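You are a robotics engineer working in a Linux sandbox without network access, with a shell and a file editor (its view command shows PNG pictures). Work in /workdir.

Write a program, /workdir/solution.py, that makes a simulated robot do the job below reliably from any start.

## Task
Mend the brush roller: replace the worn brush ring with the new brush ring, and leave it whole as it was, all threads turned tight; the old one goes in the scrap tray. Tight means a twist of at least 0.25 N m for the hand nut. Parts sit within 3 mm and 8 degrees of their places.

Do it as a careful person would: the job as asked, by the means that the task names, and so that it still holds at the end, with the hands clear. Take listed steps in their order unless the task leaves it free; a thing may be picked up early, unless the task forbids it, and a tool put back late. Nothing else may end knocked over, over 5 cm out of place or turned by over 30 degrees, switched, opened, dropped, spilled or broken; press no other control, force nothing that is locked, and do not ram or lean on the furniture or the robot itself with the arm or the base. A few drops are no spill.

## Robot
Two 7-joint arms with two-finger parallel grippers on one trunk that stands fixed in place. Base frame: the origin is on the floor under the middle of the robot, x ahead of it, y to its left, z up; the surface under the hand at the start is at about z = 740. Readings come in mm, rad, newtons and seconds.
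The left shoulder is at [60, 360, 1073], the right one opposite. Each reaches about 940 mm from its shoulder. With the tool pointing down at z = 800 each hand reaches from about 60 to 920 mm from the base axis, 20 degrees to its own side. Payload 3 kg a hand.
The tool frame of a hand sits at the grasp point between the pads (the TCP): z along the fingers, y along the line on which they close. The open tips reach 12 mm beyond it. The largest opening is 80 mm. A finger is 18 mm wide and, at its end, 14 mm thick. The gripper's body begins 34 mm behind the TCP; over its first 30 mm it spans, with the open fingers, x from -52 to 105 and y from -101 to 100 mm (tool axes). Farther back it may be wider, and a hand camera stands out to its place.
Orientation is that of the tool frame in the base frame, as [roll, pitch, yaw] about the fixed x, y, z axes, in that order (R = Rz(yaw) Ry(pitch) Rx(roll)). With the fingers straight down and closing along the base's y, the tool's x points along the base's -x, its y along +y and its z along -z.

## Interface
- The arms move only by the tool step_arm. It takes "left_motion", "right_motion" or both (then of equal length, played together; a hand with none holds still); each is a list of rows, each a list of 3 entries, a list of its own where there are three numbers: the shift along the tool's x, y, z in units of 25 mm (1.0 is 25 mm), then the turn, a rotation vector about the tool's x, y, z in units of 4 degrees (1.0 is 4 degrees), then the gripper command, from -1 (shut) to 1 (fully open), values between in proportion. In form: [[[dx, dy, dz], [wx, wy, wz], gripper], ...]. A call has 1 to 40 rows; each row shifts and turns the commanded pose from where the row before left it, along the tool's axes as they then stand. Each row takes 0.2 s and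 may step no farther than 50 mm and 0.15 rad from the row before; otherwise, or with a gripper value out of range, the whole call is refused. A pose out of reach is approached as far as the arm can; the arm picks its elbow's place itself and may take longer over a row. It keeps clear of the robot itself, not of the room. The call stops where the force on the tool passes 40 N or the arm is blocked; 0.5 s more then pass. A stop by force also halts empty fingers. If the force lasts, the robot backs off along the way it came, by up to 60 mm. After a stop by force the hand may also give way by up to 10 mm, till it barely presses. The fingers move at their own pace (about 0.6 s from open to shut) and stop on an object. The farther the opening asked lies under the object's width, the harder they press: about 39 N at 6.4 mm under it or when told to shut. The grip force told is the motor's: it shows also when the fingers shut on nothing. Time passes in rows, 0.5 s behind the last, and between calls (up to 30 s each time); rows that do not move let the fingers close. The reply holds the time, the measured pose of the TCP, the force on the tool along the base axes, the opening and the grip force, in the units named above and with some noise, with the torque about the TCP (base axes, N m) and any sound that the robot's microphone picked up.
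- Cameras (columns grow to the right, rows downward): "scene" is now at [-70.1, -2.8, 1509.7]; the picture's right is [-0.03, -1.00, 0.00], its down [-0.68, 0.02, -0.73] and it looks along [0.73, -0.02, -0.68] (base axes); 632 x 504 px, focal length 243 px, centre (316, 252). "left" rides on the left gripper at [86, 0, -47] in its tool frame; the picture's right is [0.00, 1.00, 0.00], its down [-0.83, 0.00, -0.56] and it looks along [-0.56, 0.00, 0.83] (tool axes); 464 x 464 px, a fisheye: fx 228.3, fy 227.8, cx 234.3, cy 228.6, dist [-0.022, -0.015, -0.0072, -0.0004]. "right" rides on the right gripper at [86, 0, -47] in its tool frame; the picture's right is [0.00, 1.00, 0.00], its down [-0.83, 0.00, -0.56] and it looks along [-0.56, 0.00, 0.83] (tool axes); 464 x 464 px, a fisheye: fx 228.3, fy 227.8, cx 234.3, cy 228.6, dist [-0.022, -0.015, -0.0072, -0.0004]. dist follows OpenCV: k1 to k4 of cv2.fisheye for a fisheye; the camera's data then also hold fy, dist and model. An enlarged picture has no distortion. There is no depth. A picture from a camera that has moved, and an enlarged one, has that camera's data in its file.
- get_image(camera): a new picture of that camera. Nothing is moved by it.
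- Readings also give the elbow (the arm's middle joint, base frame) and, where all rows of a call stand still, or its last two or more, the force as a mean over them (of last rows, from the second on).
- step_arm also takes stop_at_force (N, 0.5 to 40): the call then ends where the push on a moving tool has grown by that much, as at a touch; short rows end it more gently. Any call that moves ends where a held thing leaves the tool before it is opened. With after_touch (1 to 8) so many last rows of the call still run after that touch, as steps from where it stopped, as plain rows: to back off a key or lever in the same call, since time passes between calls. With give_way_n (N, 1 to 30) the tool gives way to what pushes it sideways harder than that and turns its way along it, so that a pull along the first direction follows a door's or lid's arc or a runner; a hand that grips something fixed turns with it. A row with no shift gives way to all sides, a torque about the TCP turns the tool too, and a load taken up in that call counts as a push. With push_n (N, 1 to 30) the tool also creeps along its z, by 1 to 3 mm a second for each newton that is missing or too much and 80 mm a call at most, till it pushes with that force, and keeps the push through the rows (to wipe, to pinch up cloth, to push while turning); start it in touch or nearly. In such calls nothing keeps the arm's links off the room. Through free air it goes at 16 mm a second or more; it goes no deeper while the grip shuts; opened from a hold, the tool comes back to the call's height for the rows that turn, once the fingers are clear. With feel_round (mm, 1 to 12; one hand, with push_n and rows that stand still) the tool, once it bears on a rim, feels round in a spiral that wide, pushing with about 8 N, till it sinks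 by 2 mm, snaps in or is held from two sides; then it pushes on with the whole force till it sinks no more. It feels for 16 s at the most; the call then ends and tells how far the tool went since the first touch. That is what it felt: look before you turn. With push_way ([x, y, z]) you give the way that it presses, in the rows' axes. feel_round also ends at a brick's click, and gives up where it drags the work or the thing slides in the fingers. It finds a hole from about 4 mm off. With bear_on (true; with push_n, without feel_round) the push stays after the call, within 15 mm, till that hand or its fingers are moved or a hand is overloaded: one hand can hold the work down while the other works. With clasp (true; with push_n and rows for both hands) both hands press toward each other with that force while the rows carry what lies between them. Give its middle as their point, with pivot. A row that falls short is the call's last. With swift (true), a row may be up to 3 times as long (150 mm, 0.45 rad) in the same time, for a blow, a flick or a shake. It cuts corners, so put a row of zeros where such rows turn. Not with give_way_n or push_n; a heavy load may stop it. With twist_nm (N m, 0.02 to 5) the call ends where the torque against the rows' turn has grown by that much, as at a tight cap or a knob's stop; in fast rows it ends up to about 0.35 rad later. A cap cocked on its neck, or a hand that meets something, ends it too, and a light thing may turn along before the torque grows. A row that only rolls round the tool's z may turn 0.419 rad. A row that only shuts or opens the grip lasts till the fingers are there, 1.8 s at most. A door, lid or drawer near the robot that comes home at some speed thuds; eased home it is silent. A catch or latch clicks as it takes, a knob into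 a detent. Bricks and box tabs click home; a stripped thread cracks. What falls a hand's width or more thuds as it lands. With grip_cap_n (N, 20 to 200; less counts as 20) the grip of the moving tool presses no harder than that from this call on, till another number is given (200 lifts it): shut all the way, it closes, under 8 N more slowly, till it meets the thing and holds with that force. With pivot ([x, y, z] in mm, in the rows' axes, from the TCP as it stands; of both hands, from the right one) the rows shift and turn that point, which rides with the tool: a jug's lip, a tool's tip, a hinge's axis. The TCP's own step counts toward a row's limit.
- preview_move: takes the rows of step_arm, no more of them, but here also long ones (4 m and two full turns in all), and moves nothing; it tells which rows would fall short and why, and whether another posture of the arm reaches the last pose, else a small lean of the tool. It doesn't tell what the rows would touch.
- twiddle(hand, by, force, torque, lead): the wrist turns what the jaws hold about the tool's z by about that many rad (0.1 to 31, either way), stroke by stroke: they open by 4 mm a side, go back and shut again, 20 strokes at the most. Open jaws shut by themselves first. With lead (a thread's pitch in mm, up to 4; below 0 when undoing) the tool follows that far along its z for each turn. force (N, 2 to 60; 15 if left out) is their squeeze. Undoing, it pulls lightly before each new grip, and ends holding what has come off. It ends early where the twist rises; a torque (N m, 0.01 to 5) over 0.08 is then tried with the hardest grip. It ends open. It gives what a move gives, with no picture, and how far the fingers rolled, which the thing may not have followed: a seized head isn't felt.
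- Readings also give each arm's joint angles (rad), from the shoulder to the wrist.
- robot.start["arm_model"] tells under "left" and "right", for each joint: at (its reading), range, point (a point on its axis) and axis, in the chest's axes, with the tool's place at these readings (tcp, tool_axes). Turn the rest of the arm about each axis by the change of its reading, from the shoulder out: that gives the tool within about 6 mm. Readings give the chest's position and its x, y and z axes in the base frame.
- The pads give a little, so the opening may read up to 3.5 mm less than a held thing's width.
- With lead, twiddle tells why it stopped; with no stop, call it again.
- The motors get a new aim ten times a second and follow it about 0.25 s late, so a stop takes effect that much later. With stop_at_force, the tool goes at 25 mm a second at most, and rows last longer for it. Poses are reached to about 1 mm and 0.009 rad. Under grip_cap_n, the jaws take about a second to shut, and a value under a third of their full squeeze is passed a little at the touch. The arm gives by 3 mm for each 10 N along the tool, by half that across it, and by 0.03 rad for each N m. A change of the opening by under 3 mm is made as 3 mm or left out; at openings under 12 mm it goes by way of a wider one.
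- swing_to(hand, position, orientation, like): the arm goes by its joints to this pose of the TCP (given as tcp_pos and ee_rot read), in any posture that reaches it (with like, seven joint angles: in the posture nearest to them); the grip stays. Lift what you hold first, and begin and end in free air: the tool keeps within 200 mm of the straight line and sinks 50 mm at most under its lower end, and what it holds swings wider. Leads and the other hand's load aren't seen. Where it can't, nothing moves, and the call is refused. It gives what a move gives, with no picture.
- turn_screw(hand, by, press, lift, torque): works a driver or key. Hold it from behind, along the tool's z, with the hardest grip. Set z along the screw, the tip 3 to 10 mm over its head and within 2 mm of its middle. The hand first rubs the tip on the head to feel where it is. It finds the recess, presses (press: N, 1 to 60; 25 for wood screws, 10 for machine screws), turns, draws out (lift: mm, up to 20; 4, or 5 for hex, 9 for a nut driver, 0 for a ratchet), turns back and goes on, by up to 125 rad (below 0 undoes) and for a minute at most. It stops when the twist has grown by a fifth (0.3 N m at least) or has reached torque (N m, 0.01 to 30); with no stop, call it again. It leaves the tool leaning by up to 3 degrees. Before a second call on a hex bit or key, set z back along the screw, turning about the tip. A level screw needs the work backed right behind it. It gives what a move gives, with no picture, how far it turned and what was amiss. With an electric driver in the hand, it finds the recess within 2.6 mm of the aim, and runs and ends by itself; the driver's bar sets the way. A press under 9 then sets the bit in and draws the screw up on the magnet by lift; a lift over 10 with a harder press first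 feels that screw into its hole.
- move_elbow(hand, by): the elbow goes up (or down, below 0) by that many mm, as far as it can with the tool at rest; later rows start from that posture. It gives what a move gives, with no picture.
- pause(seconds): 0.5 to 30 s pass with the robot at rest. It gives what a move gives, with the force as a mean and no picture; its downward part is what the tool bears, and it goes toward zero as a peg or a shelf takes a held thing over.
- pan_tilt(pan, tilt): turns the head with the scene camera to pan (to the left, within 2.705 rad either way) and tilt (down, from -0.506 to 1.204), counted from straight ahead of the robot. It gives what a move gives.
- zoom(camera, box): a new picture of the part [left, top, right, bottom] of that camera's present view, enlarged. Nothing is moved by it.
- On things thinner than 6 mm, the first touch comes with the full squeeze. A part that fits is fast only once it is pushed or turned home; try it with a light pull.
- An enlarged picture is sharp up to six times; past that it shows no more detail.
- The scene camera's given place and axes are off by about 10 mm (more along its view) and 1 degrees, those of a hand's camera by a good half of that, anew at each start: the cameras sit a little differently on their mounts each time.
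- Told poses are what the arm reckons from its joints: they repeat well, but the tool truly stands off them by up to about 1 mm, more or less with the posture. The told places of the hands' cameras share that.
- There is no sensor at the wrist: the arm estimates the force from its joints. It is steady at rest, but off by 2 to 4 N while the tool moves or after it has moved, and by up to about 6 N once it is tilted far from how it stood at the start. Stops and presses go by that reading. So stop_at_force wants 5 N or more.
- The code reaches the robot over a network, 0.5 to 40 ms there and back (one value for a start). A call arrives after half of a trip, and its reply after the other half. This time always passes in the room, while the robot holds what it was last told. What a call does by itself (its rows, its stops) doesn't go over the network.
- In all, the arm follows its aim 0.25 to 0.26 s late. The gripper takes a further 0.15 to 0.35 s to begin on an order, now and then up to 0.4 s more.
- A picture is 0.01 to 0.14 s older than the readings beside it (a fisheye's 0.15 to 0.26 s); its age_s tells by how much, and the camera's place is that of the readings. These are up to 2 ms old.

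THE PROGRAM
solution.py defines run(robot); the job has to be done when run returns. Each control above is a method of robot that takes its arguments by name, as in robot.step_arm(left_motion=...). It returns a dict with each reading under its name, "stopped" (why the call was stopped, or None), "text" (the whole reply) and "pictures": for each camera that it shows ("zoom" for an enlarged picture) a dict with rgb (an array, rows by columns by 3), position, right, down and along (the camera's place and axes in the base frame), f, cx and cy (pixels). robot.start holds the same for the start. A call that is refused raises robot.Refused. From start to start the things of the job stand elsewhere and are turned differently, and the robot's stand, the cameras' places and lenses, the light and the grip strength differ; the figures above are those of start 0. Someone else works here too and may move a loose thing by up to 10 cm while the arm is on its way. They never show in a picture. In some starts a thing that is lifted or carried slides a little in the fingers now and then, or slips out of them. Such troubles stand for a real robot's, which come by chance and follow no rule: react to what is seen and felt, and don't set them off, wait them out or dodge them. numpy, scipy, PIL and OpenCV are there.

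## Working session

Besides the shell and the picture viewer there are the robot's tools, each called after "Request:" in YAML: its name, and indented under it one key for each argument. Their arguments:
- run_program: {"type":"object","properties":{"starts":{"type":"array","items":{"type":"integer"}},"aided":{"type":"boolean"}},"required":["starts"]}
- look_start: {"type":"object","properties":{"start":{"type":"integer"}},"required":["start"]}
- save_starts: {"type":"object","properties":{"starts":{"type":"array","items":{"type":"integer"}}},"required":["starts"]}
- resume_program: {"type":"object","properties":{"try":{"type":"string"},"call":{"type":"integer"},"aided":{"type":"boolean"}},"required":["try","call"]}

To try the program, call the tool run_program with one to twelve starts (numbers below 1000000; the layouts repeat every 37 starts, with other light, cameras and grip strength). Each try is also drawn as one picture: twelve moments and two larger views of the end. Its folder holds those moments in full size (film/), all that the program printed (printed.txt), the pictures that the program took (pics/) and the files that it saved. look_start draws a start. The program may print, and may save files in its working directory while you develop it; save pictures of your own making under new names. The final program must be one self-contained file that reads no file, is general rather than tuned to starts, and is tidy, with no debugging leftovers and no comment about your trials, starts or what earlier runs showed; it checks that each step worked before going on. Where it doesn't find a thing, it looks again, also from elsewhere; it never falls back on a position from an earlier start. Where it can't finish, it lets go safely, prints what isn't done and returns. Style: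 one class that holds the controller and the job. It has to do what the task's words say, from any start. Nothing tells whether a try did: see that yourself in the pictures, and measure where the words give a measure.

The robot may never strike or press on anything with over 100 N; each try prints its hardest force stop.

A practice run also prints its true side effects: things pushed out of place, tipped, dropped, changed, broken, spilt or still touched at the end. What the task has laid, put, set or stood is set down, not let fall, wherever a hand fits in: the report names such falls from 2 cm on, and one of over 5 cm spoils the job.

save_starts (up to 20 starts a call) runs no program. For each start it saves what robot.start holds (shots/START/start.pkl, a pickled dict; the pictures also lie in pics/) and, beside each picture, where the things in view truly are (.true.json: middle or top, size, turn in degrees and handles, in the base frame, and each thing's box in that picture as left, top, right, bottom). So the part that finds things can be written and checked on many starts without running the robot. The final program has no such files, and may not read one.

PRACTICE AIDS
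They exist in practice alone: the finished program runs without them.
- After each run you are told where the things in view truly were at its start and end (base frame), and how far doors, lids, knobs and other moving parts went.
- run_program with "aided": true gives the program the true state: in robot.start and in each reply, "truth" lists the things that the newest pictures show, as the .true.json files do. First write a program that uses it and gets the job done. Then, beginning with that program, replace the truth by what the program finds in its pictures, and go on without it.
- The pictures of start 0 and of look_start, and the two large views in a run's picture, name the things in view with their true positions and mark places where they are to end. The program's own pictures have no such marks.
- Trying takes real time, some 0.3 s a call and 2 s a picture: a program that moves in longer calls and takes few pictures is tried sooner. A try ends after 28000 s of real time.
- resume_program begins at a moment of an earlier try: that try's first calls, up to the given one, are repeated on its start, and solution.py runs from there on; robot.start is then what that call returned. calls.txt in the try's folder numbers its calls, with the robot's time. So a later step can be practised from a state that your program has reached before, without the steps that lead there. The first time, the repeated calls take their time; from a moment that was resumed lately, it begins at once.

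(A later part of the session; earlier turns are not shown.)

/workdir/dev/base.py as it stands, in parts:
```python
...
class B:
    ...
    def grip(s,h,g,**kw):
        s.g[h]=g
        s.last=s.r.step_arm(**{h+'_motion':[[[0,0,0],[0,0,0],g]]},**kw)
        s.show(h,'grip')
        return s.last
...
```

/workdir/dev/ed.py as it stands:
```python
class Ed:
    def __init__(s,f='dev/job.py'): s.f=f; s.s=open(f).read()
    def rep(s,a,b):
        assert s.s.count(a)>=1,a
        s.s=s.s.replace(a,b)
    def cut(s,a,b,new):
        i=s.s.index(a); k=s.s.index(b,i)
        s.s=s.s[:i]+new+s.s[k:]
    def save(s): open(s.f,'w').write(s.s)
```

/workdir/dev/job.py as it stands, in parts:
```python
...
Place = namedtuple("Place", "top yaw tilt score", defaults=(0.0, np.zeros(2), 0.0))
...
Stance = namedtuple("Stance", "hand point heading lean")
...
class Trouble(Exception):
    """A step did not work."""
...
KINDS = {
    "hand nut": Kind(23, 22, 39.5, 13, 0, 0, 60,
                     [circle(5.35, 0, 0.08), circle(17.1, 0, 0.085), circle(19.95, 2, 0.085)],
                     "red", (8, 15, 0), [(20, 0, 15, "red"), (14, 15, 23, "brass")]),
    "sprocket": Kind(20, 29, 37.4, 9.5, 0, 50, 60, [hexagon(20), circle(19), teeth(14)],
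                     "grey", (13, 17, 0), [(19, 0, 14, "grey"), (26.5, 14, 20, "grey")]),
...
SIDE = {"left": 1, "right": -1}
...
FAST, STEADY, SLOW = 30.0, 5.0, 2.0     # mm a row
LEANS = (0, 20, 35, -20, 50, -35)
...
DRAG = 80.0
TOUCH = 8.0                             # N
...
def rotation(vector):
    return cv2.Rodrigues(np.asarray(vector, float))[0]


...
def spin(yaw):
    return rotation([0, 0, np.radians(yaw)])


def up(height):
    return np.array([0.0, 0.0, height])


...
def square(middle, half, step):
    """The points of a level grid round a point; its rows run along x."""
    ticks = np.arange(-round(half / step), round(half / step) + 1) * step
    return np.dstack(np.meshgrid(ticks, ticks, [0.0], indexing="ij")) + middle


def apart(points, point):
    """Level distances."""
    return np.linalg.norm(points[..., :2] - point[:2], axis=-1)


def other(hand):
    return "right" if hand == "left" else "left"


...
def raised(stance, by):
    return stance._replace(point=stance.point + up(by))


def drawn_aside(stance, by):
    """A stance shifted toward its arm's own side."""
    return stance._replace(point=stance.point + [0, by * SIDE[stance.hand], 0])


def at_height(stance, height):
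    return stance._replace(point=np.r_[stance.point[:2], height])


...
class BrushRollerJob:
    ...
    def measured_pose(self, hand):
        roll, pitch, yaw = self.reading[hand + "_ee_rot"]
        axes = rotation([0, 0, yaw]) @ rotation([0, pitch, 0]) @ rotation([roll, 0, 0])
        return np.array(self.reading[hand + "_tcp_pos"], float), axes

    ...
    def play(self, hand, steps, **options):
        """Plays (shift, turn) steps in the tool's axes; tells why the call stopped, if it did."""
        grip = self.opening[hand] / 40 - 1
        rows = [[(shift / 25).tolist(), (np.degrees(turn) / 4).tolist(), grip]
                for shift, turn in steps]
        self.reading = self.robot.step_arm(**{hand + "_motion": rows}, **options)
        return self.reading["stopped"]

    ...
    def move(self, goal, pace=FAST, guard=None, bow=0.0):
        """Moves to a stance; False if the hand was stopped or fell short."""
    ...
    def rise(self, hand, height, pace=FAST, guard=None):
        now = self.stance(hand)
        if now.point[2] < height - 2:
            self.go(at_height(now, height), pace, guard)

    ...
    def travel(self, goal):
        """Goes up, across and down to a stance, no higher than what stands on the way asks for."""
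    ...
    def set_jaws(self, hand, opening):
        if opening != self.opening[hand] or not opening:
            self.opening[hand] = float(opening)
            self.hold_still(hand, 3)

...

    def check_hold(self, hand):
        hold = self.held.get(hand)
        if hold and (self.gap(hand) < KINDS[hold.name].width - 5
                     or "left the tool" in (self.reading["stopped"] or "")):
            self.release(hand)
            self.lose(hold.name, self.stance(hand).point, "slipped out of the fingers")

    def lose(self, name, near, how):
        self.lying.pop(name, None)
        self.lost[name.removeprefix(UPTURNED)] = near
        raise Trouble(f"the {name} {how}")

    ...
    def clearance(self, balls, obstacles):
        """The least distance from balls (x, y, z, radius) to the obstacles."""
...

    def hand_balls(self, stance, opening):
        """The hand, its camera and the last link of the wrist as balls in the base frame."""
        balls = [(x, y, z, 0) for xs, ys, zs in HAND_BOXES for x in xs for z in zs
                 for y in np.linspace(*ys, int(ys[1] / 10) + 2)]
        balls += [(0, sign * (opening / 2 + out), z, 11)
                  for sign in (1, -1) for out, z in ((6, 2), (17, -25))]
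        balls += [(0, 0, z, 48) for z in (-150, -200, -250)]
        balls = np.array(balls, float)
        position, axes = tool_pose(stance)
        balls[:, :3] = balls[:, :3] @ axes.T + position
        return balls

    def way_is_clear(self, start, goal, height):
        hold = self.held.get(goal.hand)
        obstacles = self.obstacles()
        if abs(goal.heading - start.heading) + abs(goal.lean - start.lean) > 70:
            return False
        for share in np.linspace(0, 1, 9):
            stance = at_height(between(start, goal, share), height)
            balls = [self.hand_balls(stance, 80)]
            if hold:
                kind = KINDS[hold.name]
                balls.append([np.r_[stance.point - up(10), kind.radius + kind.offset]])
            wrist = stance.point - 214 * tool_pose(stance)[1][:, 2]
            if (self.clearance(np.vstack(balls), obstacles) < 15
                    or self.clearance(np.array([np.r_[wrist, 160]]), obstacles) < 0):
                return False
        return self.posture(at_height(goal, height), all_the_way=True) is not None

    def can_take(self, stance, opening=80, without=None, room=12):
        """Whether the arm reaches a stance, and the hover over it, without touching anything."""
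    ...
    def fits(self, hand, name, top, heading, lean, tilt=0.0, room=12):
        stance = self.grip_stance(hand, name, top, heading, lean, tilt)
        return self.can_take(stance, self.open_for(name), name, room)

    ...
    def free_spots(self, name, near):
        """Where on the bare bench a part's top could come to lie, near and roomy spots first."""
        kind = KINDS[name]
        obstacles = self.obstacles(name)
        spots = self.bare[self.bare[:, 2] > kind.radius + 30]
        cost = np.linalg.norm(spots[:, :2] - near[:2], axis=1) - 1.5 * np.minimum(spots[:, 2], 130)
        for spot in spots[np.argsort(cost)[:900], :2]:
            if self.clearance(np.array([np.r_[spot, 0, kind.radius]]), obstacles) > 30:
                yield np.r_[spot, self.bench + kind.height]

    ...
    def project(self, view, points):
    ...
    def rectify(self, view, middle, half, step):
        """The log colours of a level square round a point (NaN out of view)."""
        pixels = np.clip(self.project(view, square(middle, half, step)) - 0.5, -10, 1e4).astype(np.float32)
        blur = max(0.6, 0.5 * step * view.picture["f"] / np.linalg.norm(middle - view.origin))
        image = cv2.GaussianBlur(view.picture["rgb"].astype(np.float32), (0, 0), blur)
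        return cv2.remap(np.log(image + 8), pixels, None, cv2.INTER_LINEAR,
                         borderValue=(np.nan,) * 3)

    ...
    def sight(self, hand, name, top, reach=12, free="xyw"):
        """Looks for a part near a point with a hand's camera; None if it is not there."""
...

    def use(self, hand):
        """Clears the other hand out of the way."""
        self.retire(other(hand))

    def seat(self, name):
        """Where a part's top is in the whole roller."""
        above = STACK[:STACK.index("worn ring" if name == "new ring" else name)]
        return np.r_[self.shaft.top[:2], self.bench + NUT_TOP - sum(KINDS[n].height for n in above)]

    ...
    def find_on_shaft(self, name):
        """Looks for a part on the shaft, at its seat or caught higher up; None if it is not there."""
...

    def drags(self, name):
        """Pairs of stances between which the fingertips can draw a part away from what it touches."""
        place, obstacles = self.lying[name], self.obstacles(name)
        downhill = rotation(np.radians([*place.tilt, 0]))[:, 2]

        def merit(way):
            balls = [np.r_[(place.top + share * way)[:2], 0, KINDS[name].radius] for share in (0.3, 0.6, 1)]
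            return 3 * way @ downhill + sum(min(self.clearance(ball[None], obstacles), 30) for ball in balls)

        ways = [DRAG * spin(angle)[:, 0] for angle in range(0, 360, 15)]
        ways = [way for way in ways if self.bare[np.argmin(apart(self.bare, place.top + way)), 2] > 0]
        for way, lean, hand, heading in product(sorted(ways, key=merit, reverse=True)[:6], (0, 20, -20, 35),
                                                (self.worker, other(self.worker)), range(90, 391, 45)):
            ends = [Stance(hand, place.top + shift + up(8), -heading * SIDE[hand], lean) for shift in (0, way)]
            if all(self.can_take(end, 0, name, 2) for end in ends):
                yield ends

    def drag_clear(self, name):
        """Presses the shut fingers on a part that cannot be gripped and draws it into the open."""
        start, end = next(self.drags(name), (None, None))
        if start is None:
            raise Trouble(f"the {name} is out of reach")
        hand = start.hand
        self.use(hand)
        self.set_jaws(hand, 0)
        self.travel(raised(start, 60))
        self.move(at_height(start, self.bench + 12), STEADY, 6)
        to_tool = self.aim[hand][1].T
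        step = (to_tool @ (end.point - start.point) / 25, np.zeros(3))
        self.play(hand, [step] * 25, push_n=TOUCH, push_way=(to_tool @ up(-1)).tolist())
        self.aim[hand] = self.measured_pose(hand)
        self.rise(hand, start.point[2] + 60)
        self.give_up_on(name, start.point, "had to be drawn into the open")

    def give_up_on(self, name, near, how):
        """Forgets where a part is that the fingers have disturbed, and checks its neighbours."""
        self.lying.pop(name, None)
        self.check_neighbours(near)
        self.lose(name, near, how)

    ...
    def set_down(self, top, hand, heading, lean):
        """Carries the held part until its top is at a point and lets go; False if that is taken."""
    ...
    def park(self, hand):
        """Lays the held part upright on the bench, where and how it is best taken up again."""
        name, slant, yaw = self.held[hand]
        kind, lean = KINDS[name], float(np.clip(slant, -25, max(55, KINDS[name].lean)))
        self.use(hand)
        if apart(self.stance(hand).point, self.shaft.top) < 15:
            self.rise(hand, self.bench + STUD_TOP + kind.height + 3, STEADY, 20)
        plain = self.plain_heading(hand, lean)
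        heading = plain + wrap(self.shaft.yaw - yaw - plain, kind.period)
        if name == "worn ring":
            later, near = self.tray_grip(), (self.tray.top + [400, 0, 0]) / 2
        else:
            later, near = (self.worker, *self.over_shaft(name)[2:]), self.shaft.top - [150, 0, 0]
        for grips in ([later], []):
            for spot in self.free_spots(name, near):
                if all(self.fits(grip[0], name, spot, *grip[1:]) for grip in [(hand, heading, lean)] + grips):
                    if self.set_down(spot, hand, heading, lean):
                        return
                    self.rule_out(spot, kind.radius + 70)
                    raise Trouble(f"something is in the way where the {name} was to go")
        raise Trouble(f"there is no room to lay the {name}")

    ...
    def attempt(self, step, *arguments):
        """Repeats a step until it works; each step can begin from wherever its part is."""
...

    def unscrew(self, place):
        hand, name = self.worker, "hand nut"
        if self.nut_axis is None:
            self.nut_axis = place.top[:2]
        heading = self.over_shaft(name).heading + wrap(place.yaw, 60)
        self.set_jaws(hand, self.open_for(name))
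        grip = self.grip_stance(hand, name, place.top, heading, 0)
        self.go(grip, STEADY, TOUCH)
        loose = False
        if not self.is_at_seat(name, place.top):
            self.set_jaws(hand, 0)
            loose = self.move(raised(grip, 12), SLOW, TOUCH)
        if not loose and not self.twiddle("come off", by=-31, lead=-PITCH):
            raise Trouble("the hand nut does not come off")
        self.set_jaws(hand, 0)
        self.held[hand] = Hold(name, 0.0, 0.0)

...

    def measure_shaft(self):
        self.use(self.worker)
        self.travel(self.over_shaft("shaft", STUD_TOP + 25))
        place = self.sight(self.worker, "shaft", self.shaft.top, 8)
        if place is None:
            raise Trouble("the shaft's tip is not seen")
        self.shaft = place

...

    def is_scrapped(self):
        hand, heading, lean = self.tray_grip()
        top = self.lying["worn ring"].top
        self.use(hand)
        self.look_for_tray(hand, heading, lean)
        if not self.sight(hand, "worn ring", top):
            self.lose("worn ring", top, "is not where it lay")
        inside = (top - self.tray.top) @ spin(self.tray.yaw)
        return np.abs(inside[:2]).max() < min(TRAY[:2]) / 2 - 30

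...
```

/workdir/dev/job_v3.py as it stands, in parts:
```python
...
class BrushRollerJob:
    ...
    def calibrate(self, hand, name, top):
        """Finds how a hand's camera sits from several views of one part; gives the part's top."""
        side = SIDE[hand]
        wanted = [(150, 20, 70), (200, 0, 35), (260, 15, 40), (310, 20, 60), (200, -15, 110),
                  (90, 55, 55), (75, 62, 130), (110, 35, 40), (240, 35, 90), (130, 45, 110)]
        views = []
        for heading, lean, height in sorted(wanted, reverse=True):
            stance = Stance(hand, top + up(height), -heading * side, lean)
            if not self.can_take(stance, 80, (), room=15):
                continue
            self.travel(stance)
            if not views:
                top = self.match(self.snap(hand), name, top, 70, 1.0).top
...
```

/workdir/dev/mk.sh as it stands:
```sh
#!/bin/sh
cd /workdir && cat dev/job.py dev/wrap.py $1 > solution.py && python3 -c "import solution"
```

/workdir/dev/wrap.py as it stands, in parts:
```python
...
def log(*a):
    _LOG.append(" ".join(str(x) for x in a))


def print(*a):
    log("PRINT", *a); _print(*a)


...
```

```bash
cd /workdir && cp dev/job.py dev/job_v8.py && awk 'length>106{print FILENAME": "FNR": "length": "$0}' dev/job.py; python3 - <<'EOF'
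import ast,re
s=open('dev/job.py').read(); t=ast.parse(s)
names=[n.name for n in ast.walk(t) if isinstance(n,ast.FunctionDef)]+[x.id for n in t.body if isinstance(n,ast.Assign) for y in n.targets for x in ast.walk(y) if isinstance(x,ast.Name)]
for n in names:
    if len(re.findall(r'\b'+n+r'\b',s))<2: print('unused',n)
print([n.name for n in ast.walk(t) if isinstance(n,ast.FunctionDef) and not ast.get_docstring(n)])
EOF
```

```text
dev/job.py: 311: 108:         rest = Stance(hand, np.array([400.0, 520 * SIDE[hand], self.bench + 400]), -180.0 * SIDE[hand], 0.0)
dev/job.py: 511: 107:         pixels = np.clip(self.project(view, square(middle, half, step)) - 0.5, -10, 1e4).astype(np.float32)
dev/job.py: 690: 111:         """Turns and shifts a hand's camera until its rays meet; gives that point and by how much they miss."""
dev/job.py: 881: 111:             place = self.sight(hand, name, np.r_[seat[:2], height], 6, "xyzwt" if height > seat[2] else "xyzw")
dev/job.py: 966: 107:             place = solid._replace(top=solid.top - kind.height * axis, tilt=solid.tilt * (1 - 180 / angle))
dev/job.py: 1037: 108:             balls = [np.r_[(place.top + share * way)[:2], 0, KINDS[name].radius] for share in (0.3, 0.6, 1)]
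dev/job.py: 1038: 109:             return 3 * way @ downhill + sum(min(self.clearance(ball[None], obstacles), 30) for ball in balls)
dev/job.py: 1042: 108:         for way, lean, hand, heading in product(sorted(ways, key=merit, reverse=True)[:6], (0, 20, -20, 35),
dev/job.py: 1044: 111:             ends = [Stance(hand, place.top + shift + up(8), -heading * SIDE[hand], lean) for shift in (0, way)]
dev/job.py: 1118: 110:                 if all(self.fits(grip[0], name, spot, *grip[1:]) for grip in [(hand, heading, lean)] + grips):
dev/job.py: 1129: 112:         slants = [kind.lean] if kind.offset else sorted(range(-30, 81 if kind.radius < 30 else 61, 10), key=abs)
dev/job.py: 1132: 108:         for room, slant, hand, sign in product((12, 2), slants, (self.worker, other(self.worker)), (1, -1)):
dev/job.py: 1151: 109:             if all(self.can_take(drawn_aside(stance, by)) for stance in (offer, take) for by in (0, 45, 90)):
dev/job.py: 1186: 108:                 if name != self.topmost or apart(near, self.shaft.top) > 90 or not self.find_on_shaft(name):
unused __init__
['circle', 'hexagon', 'teeth', 'brush_ring', 'rotation', 'rotation_vector', 'spin', 'up', 'wrap', 'other', 'tool_axes', 'tool_pose', 'raised', 'at_height', 'run', '__init__', 'measured_pose', 'gap', 'hold_still', 'go', 'rise', 'set_jaws', 'check_hold', 'lose', 'way_is_clear', 'open_for', 'fits', 'snap', 'project', 'doubled', 'peak', 'viewpoints', 'plain_heading', 'over_shaft', 'is_seated', 'sides', 'release', 'unscrew', 'work_on', 'measure_shaft', 'tray_grip', 'is_scrapped', 'check_scrap', 'run', 'cover', 'misfit', 'merit', 'misfit']
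```

```bash
cd /workdir && cat > dev/e6.py <<'EOF'
import sys; sys.path.insert(0,'dev')
from ed import Ed
e=Ed()
e.rep('''        rest = Stance(hand, np.array([400.0, 520 * SIDE[hand], self.bench + 400]), -180.0 * SIDE[hand], 0.0)
''','''        side = SIDE[hand]
        rest = Stance(hand, np.array([400.0, 520 * side, self.bench + 400]), -180.0 * side, 0.0)
''')
e.rep('''        pixels = np.clip(self.project(view, square(middle, half, step)) - 0.5, -10, 1e4).astype(np.float32)
''','''        pixels = self.project(view, square(middle, half, step)) - 0.5
''')
e.rep('''        return cv2.remap(np.log(image + 8), pixels, None, cv2.INTER_LINEAR,
                         borderValue=(np.nan,) * 3)''','''        return cv2.remap(np.log(image + 8), np.clip(pixels, -10, 1e4).astype(np.float32), None,
                         cv2.INTER_LINEAR, borderValue=(np.nan,) * 3)''')
e.rep('"""Turns and shifts a hand\'s camera until its rays meet; gives that point and by how much they miss."""',
      '"""Corrects a hand camera\'s mount until its rays meet; gives that point and their misses."""')
e.rep('''            place = self.sight(hand, name, np.r_[seat[:2], height], 6, "xyzwt" if height > seat[2] else "xyzw")
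''','''            free = "xyzwt" if height > seat[2] else "xyzw"
            place = self.sight(hand, name, np.r_[seat[:2], height], 6, free)
''')
e.rep('''            place = solid._replace(top=solid.top - kind.height * axis, tilt=solid.tilt * (1 - 180 / angle))
''','''            place = Place(solid.top - kind.height * axis, tilt=solid.tilt * (1 - 180 / angle))
''')
e.rep("(self.worker, other(self.worker))","self.hands()")
e.rep('''    def use(self, hand):''','''    def hands(self):
        """Both hands, the working one first."""
        return self.worker, other(self.worker)

    def use(self, hand):''')
e.cut("    def drags(self, name):","    def give_up_on(",'''    def drags(self, name):
        """Pairs of stances between which the fingertips can draw a part away from what it touches."""
        top, tilt = self.lying[name].top, self.lying[name].tilt
        obstacles, downhill = self.obstacles(name), rotation(np.radians([*tilt, 0]))[:, 2]

        def merit(way):
            rooms = [self.room_round(name, top + share * way, obstacles) for share in (0.3, 0.6, 1)]
            return 3 * way @ downhill + np.minimum(rooms, 30).sum()

        ways = [DRAG * spin(angle)[:, 0] for angle in range(0, 360, 15)]
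        ways = [way for way in ways if self.bare[np.argmin(apart(self.bare, top + way)), 2] > 0]
        ways = sorted(ways, key=merit, reverse=True)[:6]
        for way, lean, hand, heading in product(ways, LEANS[:4], self.hands(), range(90, 391, 45)):
            ends = [Stance(hand, top + shift + up(8), -heading * SIDE[hand], lean) for shift in (0, way)]
            if all(self.can_take(end, 0, name, 2) for end in ends):
                yield ends

    def drag_clear(self, name):
        """Draws a part that cannot be gripped into the open; it then has to be found anew."""
        start, end = next(self.drags(name), (None, None))
        if start is None:
            raise Trouble(f"the {name} is out of reach")
        hand = start.hand
        self.use(hand)
        self.set_jaws(hand, 0)
        self.travel(raised(start, 60))
        touched = not self.move(at_height(start, self.bench + 12), STEADY, 6)
        if touched:
            to_tool = self.aim[hand][1].T
            step = (to_tool @ (end.point - start.point) / 25, np.zeros(3))
            self.play(hand, [step] * 25, push_n=TOUCH, push_way=(to_tool @ up(-1)).tolist())
            self.aim[hand] = self.measured_pose(hand)
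        self.rise(hand, start.point[2] + 60)
        self.give_up_on(name, start.point, "had to be drawn into the open")

''')
e.rep('''    def hand_balls(self, stance, opening):''','''    def room_round(self, name, spot, obstacles):
        """How far a part lying at a spot would be from the obstacles."""
        return self.clearance(np.array([np.r_[spot[:2], 0, KINDS[name].radius]]), obstacles)

    def hand_balls(self, stance, opening):''')
e.rep("if self.clearance(np.array([np.r_[spot, 0, kind.radius]]), obstacles) > 30:","if self.room_round(name, spot, obstacles) > 30:")
e.rep('''        for grips in ([later], []):
            for spot in self.free_spots(name, near):
                if all(self.fits(grip[0], name, spot, *grip[1:]) for grip in [(hand, heading, lean)] + grips):
                    if self.set_down(spot, hand, heading, lean):
''','''        now = (hand, heading, lean)
        for grips in ([now, later], [now]):
            for spot in self.free_spots(name, near):
                if all(self.fits(grip[0], name, spot, *grip[1:]) for grip in grips):
                    if self.set_down(spot, *now):
''')
e.rep('''        slants = [kind.lean] if kind.offset else sorted(range(-30, 81 if kind.radius < 30 else 61, 10), key=abs)
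''','''        steepest = 80 if kind.radius < 30 else 60
        slants = [kind.lean] if kind.offset else sorted(range(-30, steepest + 1, 10), key=abs)
''')
e.rep('''            if all(self.can_take(drawn_aside(stance, by)) for stance in (offer, take) for by in (0, 45, 90)):''',
'''            if all(self.can_take(drawn_aside(*way)) for way in product((offer, take), (0, 45, 90))):''')
e.rep('''                if name != self.topmost or apart(near, self.shaft.top) > 90 or not self.find_on_shaft(name):
''','''                over_shaft = name == self.topmost and apart(near, self.shaft.top) < 90
                if not (over_shaft and self.find_on_shaft(name)):
''')
e.rep('''    def unscrew(self, place):
''','''    def unscrew(self, place):
        """Turns the nut off the stud, or lifts it off if it only lies on top."""
''')
e.rep('''    def measure_shaft(self):
''','''    def measure_shaft(self):
        """Finds the bare shaft's axis and how its hexagon is turned."""
''')
e.rep('''    def is_scrapped(self):
''','''    def is_scrapped(self):
        """Looks whether the worn ring lies well within the tray."""
''')
e.rep('''    def check_hold(self, hand):
''','''    def check_hold(self, hand):
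        """Notices when the part in a hand is gone."""
''')
e.rep('''    def lose(self, name, near, how):
''','''    def lose(self, name, near, how):
        """Breaks off the step; the part is looked for before the next attempt."""
''')
e.rep('''    def way_is_clear(self, start, goal, height):
''','''    def way_is_clear(self, start, goal, height):
        """Whether a hand and what it holds can cross from one stance to another at a height."""
''')
e.save()
EOF
python3 dev/e6.py; awk 'length>106{print FNR": "length": "$0}' dev/job.py; sh dev/mk.sh
```

```text
(no output)
```

Request:
run_program:
  starts: [70,71,72,73,74,75,76,77,78,79,80,81]
  aided: true

```text
start 70: the program ran to its end; ended at 3368 s after 1401 calls; force stops 0; side effects: brush sprocket on the floor; picture: runs/056_start70/film.png
truly, at the start (base frame, mm): brush ring middle [597.0, -10.0, 790.0], turned -90.0 degrees; brush ring middle [592.0, 164.0, 756.0], turned 10.0 degrees; brush ring middle [597.0, -10.0, 878.0], turned -90.0 degrees; end disc middle [597.0, -10.0, 902.0], turned -90.0 degrees; sprocket middle [597.0, -10.0, 920.0], turned -90.0 degrees; hand nut middle [597.0, -10.0, 941.0], turned -90.0 degrees; worn brush ring middle [597.0, -10.0, 834.0], turned -90.0 degrees; scrap tray top [770.0, -274.0, 744.0], turned -120.0 degrees; leaflet middle [826.0, 122.0, 873.0], turned -90.0 degrees; electric cross screwdriver middle [716.0, 560.0, 899.0], turned -90.0 degrees; soft finger middle [616.0, 458.0, 797.0], turned -90.0 degrees
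truly, at the end (base frame, mm): brush ring middle [597.0, -10.0, 790.0], turned -90.0 degrees; spacer middle [597.0, -10.0, 812.0], turned -90.0 degrees; brush ring middle [597.0, -9.0, 834.0], turned 30.0 degrees; brush ring middle [597.0, -10.0, 878.0], turned -90.0 degrees; end disc middle [597.0, -9.0, 902.0], turned -90.0 degrees; sprocket middle [-220.0, 304.0, 10.0], turned -115.0 degrees; hand nut middle [398.0, 0.0, 751.0], turned -92.0 degrees; worn brush ring middle [774.0, -277.0, 760.0], turned -93.0 degrees; scrap tray top [770.0, -274.0, 744.0], turned -120.0 degrees; air elbow middle [521.0, 530.0, 764.0], turned -90.0 degrees; electric cross screwdriver middle [716.0, 560.0, 899.0], turned -90.0 degrees; air elbow middle [521.0, 482.0, 764.0], turned -90.0 degrees; soft finger middle [616.0, 516.0, 797.0], turned -90.0 degrees; soft finger middle [616.0, 574.0, 797.0], turned -90.0 degrees; soft finger middle [616.0, 458.0, 797.0], turned -90.0 degrees; screw and elbow holder middle [527.0, 550.0, 748.0], turned -90.0 degrees
truly, parts that move: way bar (green end pushed in: it drives in; red: o slides from -5 (shut) to 5 (open) mm: 5 at the start, 5 to 5 on the way, 5 at the end; electric cross screwdriver shaft turns from 0 (shut) to 360 (open) degrees: -0 at the start, -0 to -0 on the way, -0 at the end
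trying again: the sprocket slipped out of the fingers
trying again: the sprocket slipped out of the fingers
trying again: the sprocket slipped out of the fingers
trying again: the sprocket is nowhere to be seen
trying again: the sprocket is nowhere to be seen
trying again: the upturned sprocket was missed by the jaws
trying again: the sprocket was missed by the jaws
trying again: the sprocket was missed by the jaws
trying again: the sprocket was missed by the jaws
 give_up_on
    self.lose(name, near, how)
    ~~~~~~~~~^^^^^^^^^^^^^^^^^
  File "solution.py", line 329, in lose
    raise Trouble(f"the {name} {how}")
          ~~~~~~~^^^^^^^^^^^^^^^^^^^^^
  File "solution.py", line 1585, in _count
    if _seen[text] > (1 if "nut is not seen in its place" in text else 3): raise KeyboardInterrupt(text)
                                                                           ^^^^^^^^^^^^^^^^^^^^^^^^^^^^^
KeyboardInterrupt: the sprocket was missed by the jaws

END 1401 calls, clock 3367.8 cpu 266

start 71: the program ran to its end; ended at 1009 s after 328 calls; force stops 0; side effects: none; picture: runs/056_start71/film.png
truly, at the start (base frame, mm): brush ring middle [797.0, 90.0, 790.0], turned -90.0 degrees; brush ring middle [848.0, 214.0, 756.0], turned -1.0 degrees; brush ring middle [797.0, 90.0, 878.0], turned -90.0 degrees; end disc middle [797.0, 90.0, 902.0], turned -90.0 degrees; sprocket middle [797.0, 90.0, 920.0], turned -90.0 degrees; hand nut middle [797.0, 90.0, 941.0], turned -90.0 degrees; worn brush ring middle [797.0, 90.0, 834.0], turned -90.0 degrees; scrap tray top [808.0, -114.0, 744.0], turned -117.0 degrees
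truly, at the end (base frame, mm): brush ring middle [797.0, 90.0, 790.0], turned -90.0 degrees; brush ring middle [797.0, 90.0, 834.0], turned -30.0 degrees; brush ring middle [798.0, 90.0, 878.0], turned -90.0 degrees; end disc middle [798.0, 90.0, 902.0], turned -90.0 degrees; sprocket middle [797.0, 90.0, 920.0], turned -90.0 degrees; hand nut middle [797.0, 90.0, 941.0], turned -151.0 degrees; worn brush ring middle [810.0, -123.0, 760.0], turned 31.0 degrees; scrap tray top [808.0, -114.0, 744.0], turned -117.0 degrees
done: the roller has its new ring and the worn one is in the scrap tray
END 328 calls, clock 1009.0 cpu 34

start 72: the program ran to its end; ended at 1156 s after 393 calls; force stops 0; side effects: none; picture: runs/056_start72/film.png
truly, at the start (base frame, mm): brush ring middle [747.0, 40.0, 790.0], turned -90.0 degrees; brush ring middle [722.0, 272.0, 756.0], turned -164.0 degrees; brush ring middle [747.0, 40.0, 878.0], turned -90.0 degrees; end disc middle [747.0, 40.0, 902.0], turned -90.0 degrees; sprocket middle [747.0, 40.0, 920.0], turned -90.0 degrees; hand nut middle [747.0, 40.0, 941.0], turned -90.0 degrees; worn brush ring middle [747.0, 40.0, 834.0], turned -90.0 degrees; scrap tray top [723.0, -185.0, 744.0], turned -125.0 degrees
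truly, at the end (base frame, mm): brush ring middle [747.0, 40.0, 790.0], turned -90.0 degrees; spacer middle [747.0, 40.0, 812.0], turned -90.0 degrees; brush ring middle [747.0, 40.0, 834.0], turned 149.0 degrees; brush ring middle [747.0, 40.0, 878.0], turned -89.0 degrees; end disc middle [748.0, 40.0, 902.0], turned -90.0 degrees; sprocket middle [747.0, 40.0, 920.0], turned -90.0 degrees; hand nut middle [747.0, 40.0, 941.0], turned -154.0 degrees; worn brush ring middle [725.0, -184.0, 760.0], turned -85.0 degrees; scrap tray top [723.0, -185.0, 744.0], turned -125.0 degrees
trying again: the hand nut slipped out of the fingers
trying again: the top ring slipped out of the fingers
trying again: the hand nut slipped out of the fingers
done: the roller has its new ring and the worn one is in the scrap tray
END 393 calls, clock 1155.8 cpu 42

start 73: the program ran to its end; ended at 1041 s after 351 calls; force stops 0; side effects: none; picture: runs/056_start73/film.png
truly, at the start (base frame, mm): brush ring middle [597.0, -10.0, 790.0], turned -90.0 degrees; brush ring middle [648.0, 232.0, 756.0], turned 156.0 degrees; brush ring middle [597.0, -10.0, 878.0], turned -90.0 degrees; end disc middle [597.0, -10.0, 902.0], turned -90.0 degrees; sprocket middle [597.0, -10.0, 920.0], turned -90.0 degrees; hand nut middle [597.0, -10.0, 941.0], turned -90.0 degrees; worn brush ring middle [597.0, -10.0, 834.0], turned -90.0 degrees; scrap tray top [693.0, -286.0, 744.0], turned -119.0 degrees
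truly, at the end (base frame, mm): brush ring middle [597.0, -10.0, 790.0], turned -90.0 degrees; spacer middle [597.0, -10.0, 812.0], turned -90.0 degrees; brush ring middle [597.0, -10.0, 834.0], turned 150.0 degrees; brush ring middle [597.0, -10.0, 878.0], turned -90.0 degrees; end disc middle [597.0, -11.0, 902.0], turned -91.0 degrees; sprocket middle [597.0, -10.0, 920.0], turned -90.0 degrees; hand nut middle [597.0, -10.0, 941.0], turned 43.0 degrees; worn brush ring middle [697.0, -285.0, 760.0], turned -89.0 degrees; scrap tray top [693.0, -286.0, 744.0], turned -119.0 degrees; air elbow middle [521.0, 530.0, 764.0], turned -90.0 degrees; electric cross screwdriver middle [716.0, 560.0, 899.0], turned -90.0 degrees; air elbow middle [521.0, 482.0, 764.0], turned -90.0 degrees; soft finger middle [616.0, 516.0, 797.0], turned -90.0 degrees; soft finger middle [616.0, 574.0, 797.0], turned -90.0 degrees; soft finger middle [616.0, 458.0, 797.0], turned -90.0 degrees; screw and elbow holder middle [527.0, 550.0, 748.0], turned -90.0 degrees
done: the roller has its new ring and the worn one is in the scrap tray
END 351 calls, clock 1041.0 cpu 35

start 74: the program ran to its end; ended at 1001 s after 342 calls; force stops 0; side effects: none; picture: runs/056_start74/film.png
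truly, at the start (base frame, mm): brush ring middle [647.0, 40.0, 790.0], turned -90.0 degrees; brush ring middle [732.0, 191.0, 756.0], turned 142.0 degrees; brush ring middle [647.0, 40.0, 878.0], turned -90.0 degrees; end disc middle [647.0, 40.0, 902.0], turned -90.0 degrees; sprocket middle [647.0, 40.0, 920.0], turned -90.0 degrees; hand nut middle [647.0, 40.0, 941.0], turned -90.0 degrees; worn brush ring middle [647.0, 40.0, 834.0], turned -90.0 degrees; scrap tray top [665.0, -179.0, 744.0], turned -111.0 degrees
truly, at the end (base frame, mm): brush ring middle [647.0, 40.0, 790.0], turned -90.0 degrees; spacer middle [647.0, 40.0, 812.0], turned -90.0 degrees; brush ring middle [648.0, 40.0, 834.0], turned 150.0 degrees; brush ring middle [647.0, 40.0, 878.0], turned -90.0 degrees; end disc middle [647.0, 41.0, 902.0], turned -93.0 degrees; sprocket middle [647.0, 40.0, 920.0], turned -90.0 degrees; hand nut middle [647.0, 40.0, 941.0], turned -153.0 degrees; worn brush ring middle [666.0, -179.0, 760.0], turned -89.0 degrees; scrap tray top [665.0, -179.0, 744.0], turned -111.0 degrees; air elbow middle [571.0, 532.0, 764.0], turned -90.0 degrees; air elbow middle [571.0, 580.0, 764.0], turned -90.0 degrees; soft finger middle [666.0, 508.0, 797.0], turned -90.0 degrees; soft finger middle [666.0, 566.0, 797.0], turned -90.0 degrees; screw and elbow holder middle [577.0, 600.0, 748.0], turned -90.0 degrees; soft finger middle [666.0, 624.0, 797.0], turned -90.0 degrees; electric cross screwdriver middle [766.0, 610.0, 899.0], turned -90.0 degrees
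trying again: the sprocket slipped out of the fingers
done: the roller has its new ring and the worn one is in the scrap tray
END 342 calls, clock 1000.5 cpu 34

start 75: the program ran to its end; ended at 1116 s after 401 calls; force stops 0; side effects: none; picture: runs/056_start75/film.png
truly, at the start (base frame, mm): brush ring middle [647.0, 140.0, 790.0], turned -90.0 degrees; brush ring middle [702.0, 301.0, 756.0], turned -113.0 degrees; brush ring middle [647.0, 140.0, 878.0], turned -90.0 degrees; end disc middle [647.0, 140.0, 902.0], turned -90.0 degrees; sprocket middle [647.0, 140.0, 920.0], turned -90.0 degrees; hand nut middle [647.0, 140.0, 941.0], turned -90.0 degrees; worn brush ring middle [647.0, 140.0, 834.0], turned -90.0 degrees; scrap tray top [774.0, -137.0, 744.0], turned -92.0 degrees
truly, at the end (base frame, mm): brush ring middle [647.0, 140.0, 790.0], turned -90.0 degrees; brush ring middle [647.0, 140.0, 834.0], turned -89.0 degrees; spacer middle [647.0, 141.0, 856.0], turned -90.0 degrees; brush ring middle [647.0, 141.0, 878.0], turned -90.0 degrees; end disc middle [646.0, 141.0, 902.0], turned -90.0 degrees; sprocket middle [647.0, 141.0, 920.0], turned -90.0 degrees; hand nut middle [647.0, 140.0, 941.0], turned -141.0 degrees; worn brush ring middle [776.0, -135.0, 760.0], turned -90.0 degrees; scrap tray top [774.0, -137.0, 744.0], turned -92.0 degrees; air elbow middle [571.0, 632.0, 764.0], turned -90.0 degrees; soft finger middle [666.0, 608.0, 797.0], turned -90.0 degrees; air elbow middle [571.0, 680.0, 764.0], turned -90.0 degrees
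trying again: the spacer was missed by the jaws
done: the roller has its new ring and the worn one is in the scrap tray
END 401 calls, clock 1115.5 cpu 41

start 76: the program ran to its end; ended at 1111 s after 390 calls; force stops 0; side effects: none; picture: runs/056_start76/film.png
truly, at the start (base frame, mm): brush ring middle [647.0, -60.0, 790.0], turned -90.0 degrees; brush ring middle [721.0, 229.0, 756.0], turned -131.0 degrees; brush ring middle [647.0, -60.0, 878.0], turned -90.0 degrees; end disc middle [647.0, -60.0, 902.0], turned -90.0 degrees; sprocket middle [647.0, -60.0, 920.0], turned -90.0 degrees; hand nut middle [647.0, -60.0, 941.0], turned -90.0 degrees; worn brush ring middle [647.0, -60.0, 834.0], turned -90.0 degrees; scrap tray top [653.0, -269.0, 744.0], turned -56.0 degrees; scrap tray middle [653.0, -269.0, 757.0], turned -56.0 degrees
truly, at the end (base frame, mm): brush ring middle [647.0, -60.0, 790.0], turned -91.0 degrees; spacer middle [648.0, -60.0, 812.0], turned -91.0 degrees; brush ring middle [647.0, -60.0, 834.0], turned -152.0 degrees; spacer middle [647.0, -59.0, 856.0], turned -91.0 degrees; brush ring middle [647.0, -60.0, 878.0], turned -93.0 degrees; end disc middle [647.0, -59.0, 902.0], turned -90.0 degrees; sprocket middle [647.0, -59.0, 920.0], turned -91.0 degrees; hand nut middle [647.0, -60.0, 941.0], turned 37.0 degrees; worn brush ring middle [656.0, -266.0, 760.0], turned -90.0 degrees; scrap tray top [653.0, -269.0, 744.0], turned -56.0 degrees; air elbow middle [571.0, 480.0, 764.0], turned -90.0 degrees; air elbow middle [571.0, 432.0, 764.0], turned -90.0 degrees; soft finger middle [666.0, 524.0, 797.0], turned -90.0 degrees; screw and elbow holder middle [577.0, 500.0, 748.0], turned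 -90.0 degrees; electric cross screwdriver middle [766.0, 510.0, 899.0], turned -90.0 degrees; soft finger middle [666.0, 466.0, 797.0], turned -90.0 degrees
trying again: the end disc slipped out of the fingers
trying again: the sprocket is not where it lay
trying again: the sprocket slipped out of the fingers
done: the roller has its new ring and the worn one is in the scrap tray
END 390 calls, clock 1110.7 cpu 40

start 77: the program ran to its end; ended at 960 s after 321 calls; force stops 0; side effects: none; picture: runs/056_start77/film.png
truly, at the start (base frame, mm): brush ring middle [647.0, -260.0, 790.0], turned -90.0 degrees; brush ring middle [517.0, -126.0, 756.0], turned -76.0 degrees; brush ring middle [647.0, -260.0, 878.0], turned -90.0 degrees; end disc middle [647.0, -260.0, 902.0], turned -90.0 degrees; sprocket middle [647.0, -260.0, 920.0], turned -90.0 degrees; hand nut middle [647.0, -260.0, 941.0], turned -90.0 degrees; worn brush ring middle [647.0, -260.0, 834.0], turned -90.0 degrees; scrap tray top [718.0, -567.0, 744.0], turned -87.0 degrees; soft finger middle [666.0, 208.0, 797.0], turned -90.0 degrees; air elbow middle [571.0, 232.0, 764.0], turned -90.0 degrees
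truly, at the end (base frame, mm): brush ring middle [647.0, -260.0, 790.0], turned -90.0 degrees; spacer middle [647.0, -260.0, 812.0], turned -90.0 degrees; brush ring middle [648.0, -260.0, 834.0], turned 150.0 degrees; spacer middle [647.0, -261.0, 856.0], turned -90.0 degrees; brush ring middle [647.0, -260.0, 878.0], turned -89.0 degrees; end disc middle [647.0, -261.0, 902.0], turned -94.0 degrees; sprocket middle [647.0, -260.0, 920.0], turned -89.0 degrees; hand nut middle [647.0, -260.0, 941.0], turned 32.0 degrees; worn brush ring middle [724.0, -568.0, 760.0], turned -86.0 degrees; scrap tray top [718.0, -567.0, 744.0], turned -87.0 degrees
trying again: the new ring slipped out of the fingers
done: the roller has its new ring and the worn one is in the scrap tray
END 321 calls, clock 959.7 cpu 31

start 78: the program ran to its end; ended at 1095 s after 377 calls; force stops 0; side effects: none; picture: runs/056_start78/film.png
truly, at the start (base frame, mm): brush ring middle [697.0, -10.0, 790.0], turned -90.0 degrees; brush ring middle [689.0, 253.0, 756.0], turned -100.0 degrees; brush ring middle [697.0, -10.0, 878.0], turned -90.0 degrees; end disc middle [697.0, -10.0, 902.0], turned -90.0 degrees; sprocket middle [697.0, -10.0, 920.0], turned -90.0 degrees; hand nut middle [697.0, -10.0, 941.0], turned -90.0 degrees; worn brush ring middle [697.0, -10.0, 834.0], turned -90.0 degrees; scrap tray top [669.0, -285.0, 744.0], turned -86.0 degrees
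truly, at the end (base frame, mm): brush ring middle [697.0, -10.0, 790.0], turned -90.0 degrees; spacer middle [697.0, -10.0, 812.0], turned -90.0 degrees; brush ring middle [697.0, -9.0, 834.0], turned -90.0 degrees; brush ring middle [697.0, -10.0, 878.0], turned -90.0 degrees; end disc middle [697.0, -11.0, 902.0], turned -90.0 degrees; sprocket middle [697.0, -9.0, 920.0], turned -90.0 degrees; hand nut middle [697.0, -10.0, 941.0], turned -79.0 degrees; worn brush ring middle [670.0, -287.0, 760.0], turned -90.0 degrees; scrap tray top [669.0, -285.0, 744.0], turned -86.0 degrees; air elbow middle [621.0, 530.0, 764.0], turned -90.0 degrees; air elbow middle [621.0, 482.0, 764.0], turned -90.0 degrees
trying again: the hand nut slipped out of the fingers
done: the roller has its new ring and the worn one is in the scrap tray
END 377 calls, clock 1095.5 cpu 36

start 79: the program ran to its end; ended at 1016 s after 351 calls; force stops 0; side effects: none; picture: runs/056_start79/film.png
truly, at the start (base frame, mm): brush ring middle [597.0, -10.0, 790.0], turned -90.0 degrees; brush ring middle [649.0, 204.0, 756.0], turned -148.0 degrees; brush ring middle [597.0, -10.0, 878.0], turned -90.0 degrees; end disc middle [597.0, -10.0, 902.0], turned -90.0 degrees; sprocket middle [597.0, -10.0, 920.0], turned -90.0 degrees; hand nut middle [597.0, -10.0, 941.0], turned -90.0 degrees; worn brush ring middle [597.0, -10.0, 834.0], turned -90.0 degrees; scrap tray top [639.0, -270.0, 744.0], turned -91.0 degrees; scrap tray middle [639.0, -270.0, 757.0], turned -91.0 degrees; soft finger middle [616.0, 458.0, 797.0], turned -90.0 degrees
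truly, at the end (base frame, mm): brush ring middle [597.0, -10.0, 790.0], turned -90.0 degrees; spacer middle [597.0, -10.0, 812.0], turned -90.0 degrees; brush ring middle [597.0, -10.0, 834.0], turned -151.0 degrees; brush ring middle [597.0, -10.0, 878.0], turned -90.0 degrees; end disc middle [597.0, -9.0, 902.0], turned -91.0 degrees; sprocket middle [597.0, -10.0, 920.0], turned -91.0 degrees; hand nut middle [597.0, -10.0, 941.0], turned 30.0 degrees; worn brush ring middle [641.0, -270.0, 760.0], turned -90.0 degrees; scrap tray top [639.0, -270.0, 744.0], turned -91.0 degrees; air elbow middle [521.0, 530.0, 764.0], turned -90.0 degrees; air elbow middle [521.0, 482.0, 764.0], turned -90.0 degrees; electric cross screwdriver middle [716.0, 560.0, 899.0], turned -90.0 degrees; soft finger middle [616.0, 516.0, 797.0], turned -90.0 degrees; soft finger middle [616.0, 574.0, 797.0], turned -90.0 degrees; soft finger middle [616.0, 458.0, 797.0], turned -90.0 degrees; screw and elbow holder middle [527.0, 550.0, 748.0], turned -90.0 degrees
done: the roller has its new ring and the worn one is in the scrap tray
END 351 calls, clock 1016.3 cpu 35

start 80: the program ran to its end; ended at 1070 s after 376 calls; force stops 0; side effects: none; picture: runs/056_start80/film.png
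truly, at the start (base frame, mm): brush ring middle [647.0, 40.0, 790.0], turned -90.0 degrees; brush ring middle [633.0, 228.0, 756.0], turned -159.0 degrees; brush ring middle [647.0, 40.0, 878.0], turned -90.0 degrees; end disc middle [647.0, 40.0, 902.0], turned -90.0 degrees; sprocket middle [647.0, 40.0, 920.0], turned -90.0 degrees; hand nut middle [647.0, 40.0, 941.0], turned -90.0 degrees; worn brush ring middle [647.0, 40.0, 834.0], turned -90.0 degrees; scrap tray top [759.0, -225.0, 744.0], turned -116.0 degrees
truly, at the end (base frame, mm): brush ring middle [647.0, 40.0, 790.0], turned -90.0 degrees; brush ring middle [647.0, 40.0, 834.0], turned 150.0 degrees; brush ring middle [647.0, 40.0, 878.0], turned -90.0 degrees; end disc middle [648.0, 41.0, 902.0], turned -90.0 degrees; sprocket middle [647.0, 40.0, 920.0], turned -90.0 degrees; hand nut middle [647.0, 40.0, 941.0], turned -142.0 degrees; worn brush ring middle [763.0, -223.0, 760.0], turned -91.0 degrees; scrap tray top [759.0, -225.0, 744.0], turned -116.0 degrees; air elbow middle [571.0, 532.0, 764.0], turned -90.0 degrees; air elbow middle [571.0, 580.0, 764.0], turned -90.0 degrees; soft finger middle [666.0, 508.0, 797.0], turned -90.0 degrees; soft finger middle [666.0, 566.0, 797.0], turned -90.0 degrees; screw and elbow holder middle [577.0, 600.0, 748.0], turned -90.0 degrees; soft finger middle [666.0, 624.0, 797.0], turned -90.0 degrees; electric cross screwdriver middle [766.0, 610.0, 899.0], turned -90.0 degrees
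trying again: the top ring slipped out of the fingers
trying again: the top ring slipped out of the fingers
trying again: the end disc slipped out of the fingers
done: the roller has its new ring and the worn one is in the scrap tray
END 376 calls, clock 1070.0 cpu 39

start 81: the program ran to its end; ended at 1011 s after 349 calls; force stops 0; side effects: none; picture: runs/056_start81/film.png
truly, at the start (base frame, mm): brush ring middle [697.0, -10.0, 790.0], turned -90.0 degrees; brush ring middle [633.0, 123.0, 756.0], turned 94.0 degrees; brush ring middle [697.0, -10.0, 878.0], turned -90.0 degrees; end disc middle [697.0, -10.0, 902.0], turned -90.0 degrees; sprocket middle [697.0, -10.0, 920.0], turned -90.0 degrees; hand nut middle [697.0, -10.0, 941.0], turned -90.0 degrees; worn brush ring middle [697.0, -10.0, 834.0], turned -90.0 degrees; scrap tray top [749.0, -292.0, 744.0], turned -111.0 degrees; soft finger middle [716.0, 458.0, 797.0], turned -90.0 degrees; air elbow middle [621.0, 482.0, 764.0], turned -90.0 degrees
truly, at the end (base frame, mm): brush ring middle [697.0, -10.0, 790.0], turned -90.0 degrees; brush ring middle [697.0, -10.0, 834.0], turned 151.0 degrees; brush ring middle [697.0, -10.0, 878.0], turned -90.0 degrees; end disc middle [698.0, -10.0, 902.0], turned -89.0 degrees; sprocket middle [698.0, -10.0, 920.0], turned -90.0 degrees; hand nut middle [697.0, -10.0, 941.0], turned 31.0 degrees; worn brush ring middle [749.0, -289.0, 760.0], turned -90.0 degrees; scrap tray top [749.0, -292.0, 744.0], turned -111.0 degrees; air elbow middle [621.0, 530.0, 764.0], turned -90.0 degrees; air elbow middle [621.0, 482.0, 764.0], turned -90.0 degrees
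done: the roller has its new ring and the worn one is in the scrap tray
END 349 calls, clock 1011.5 cpu 34
```

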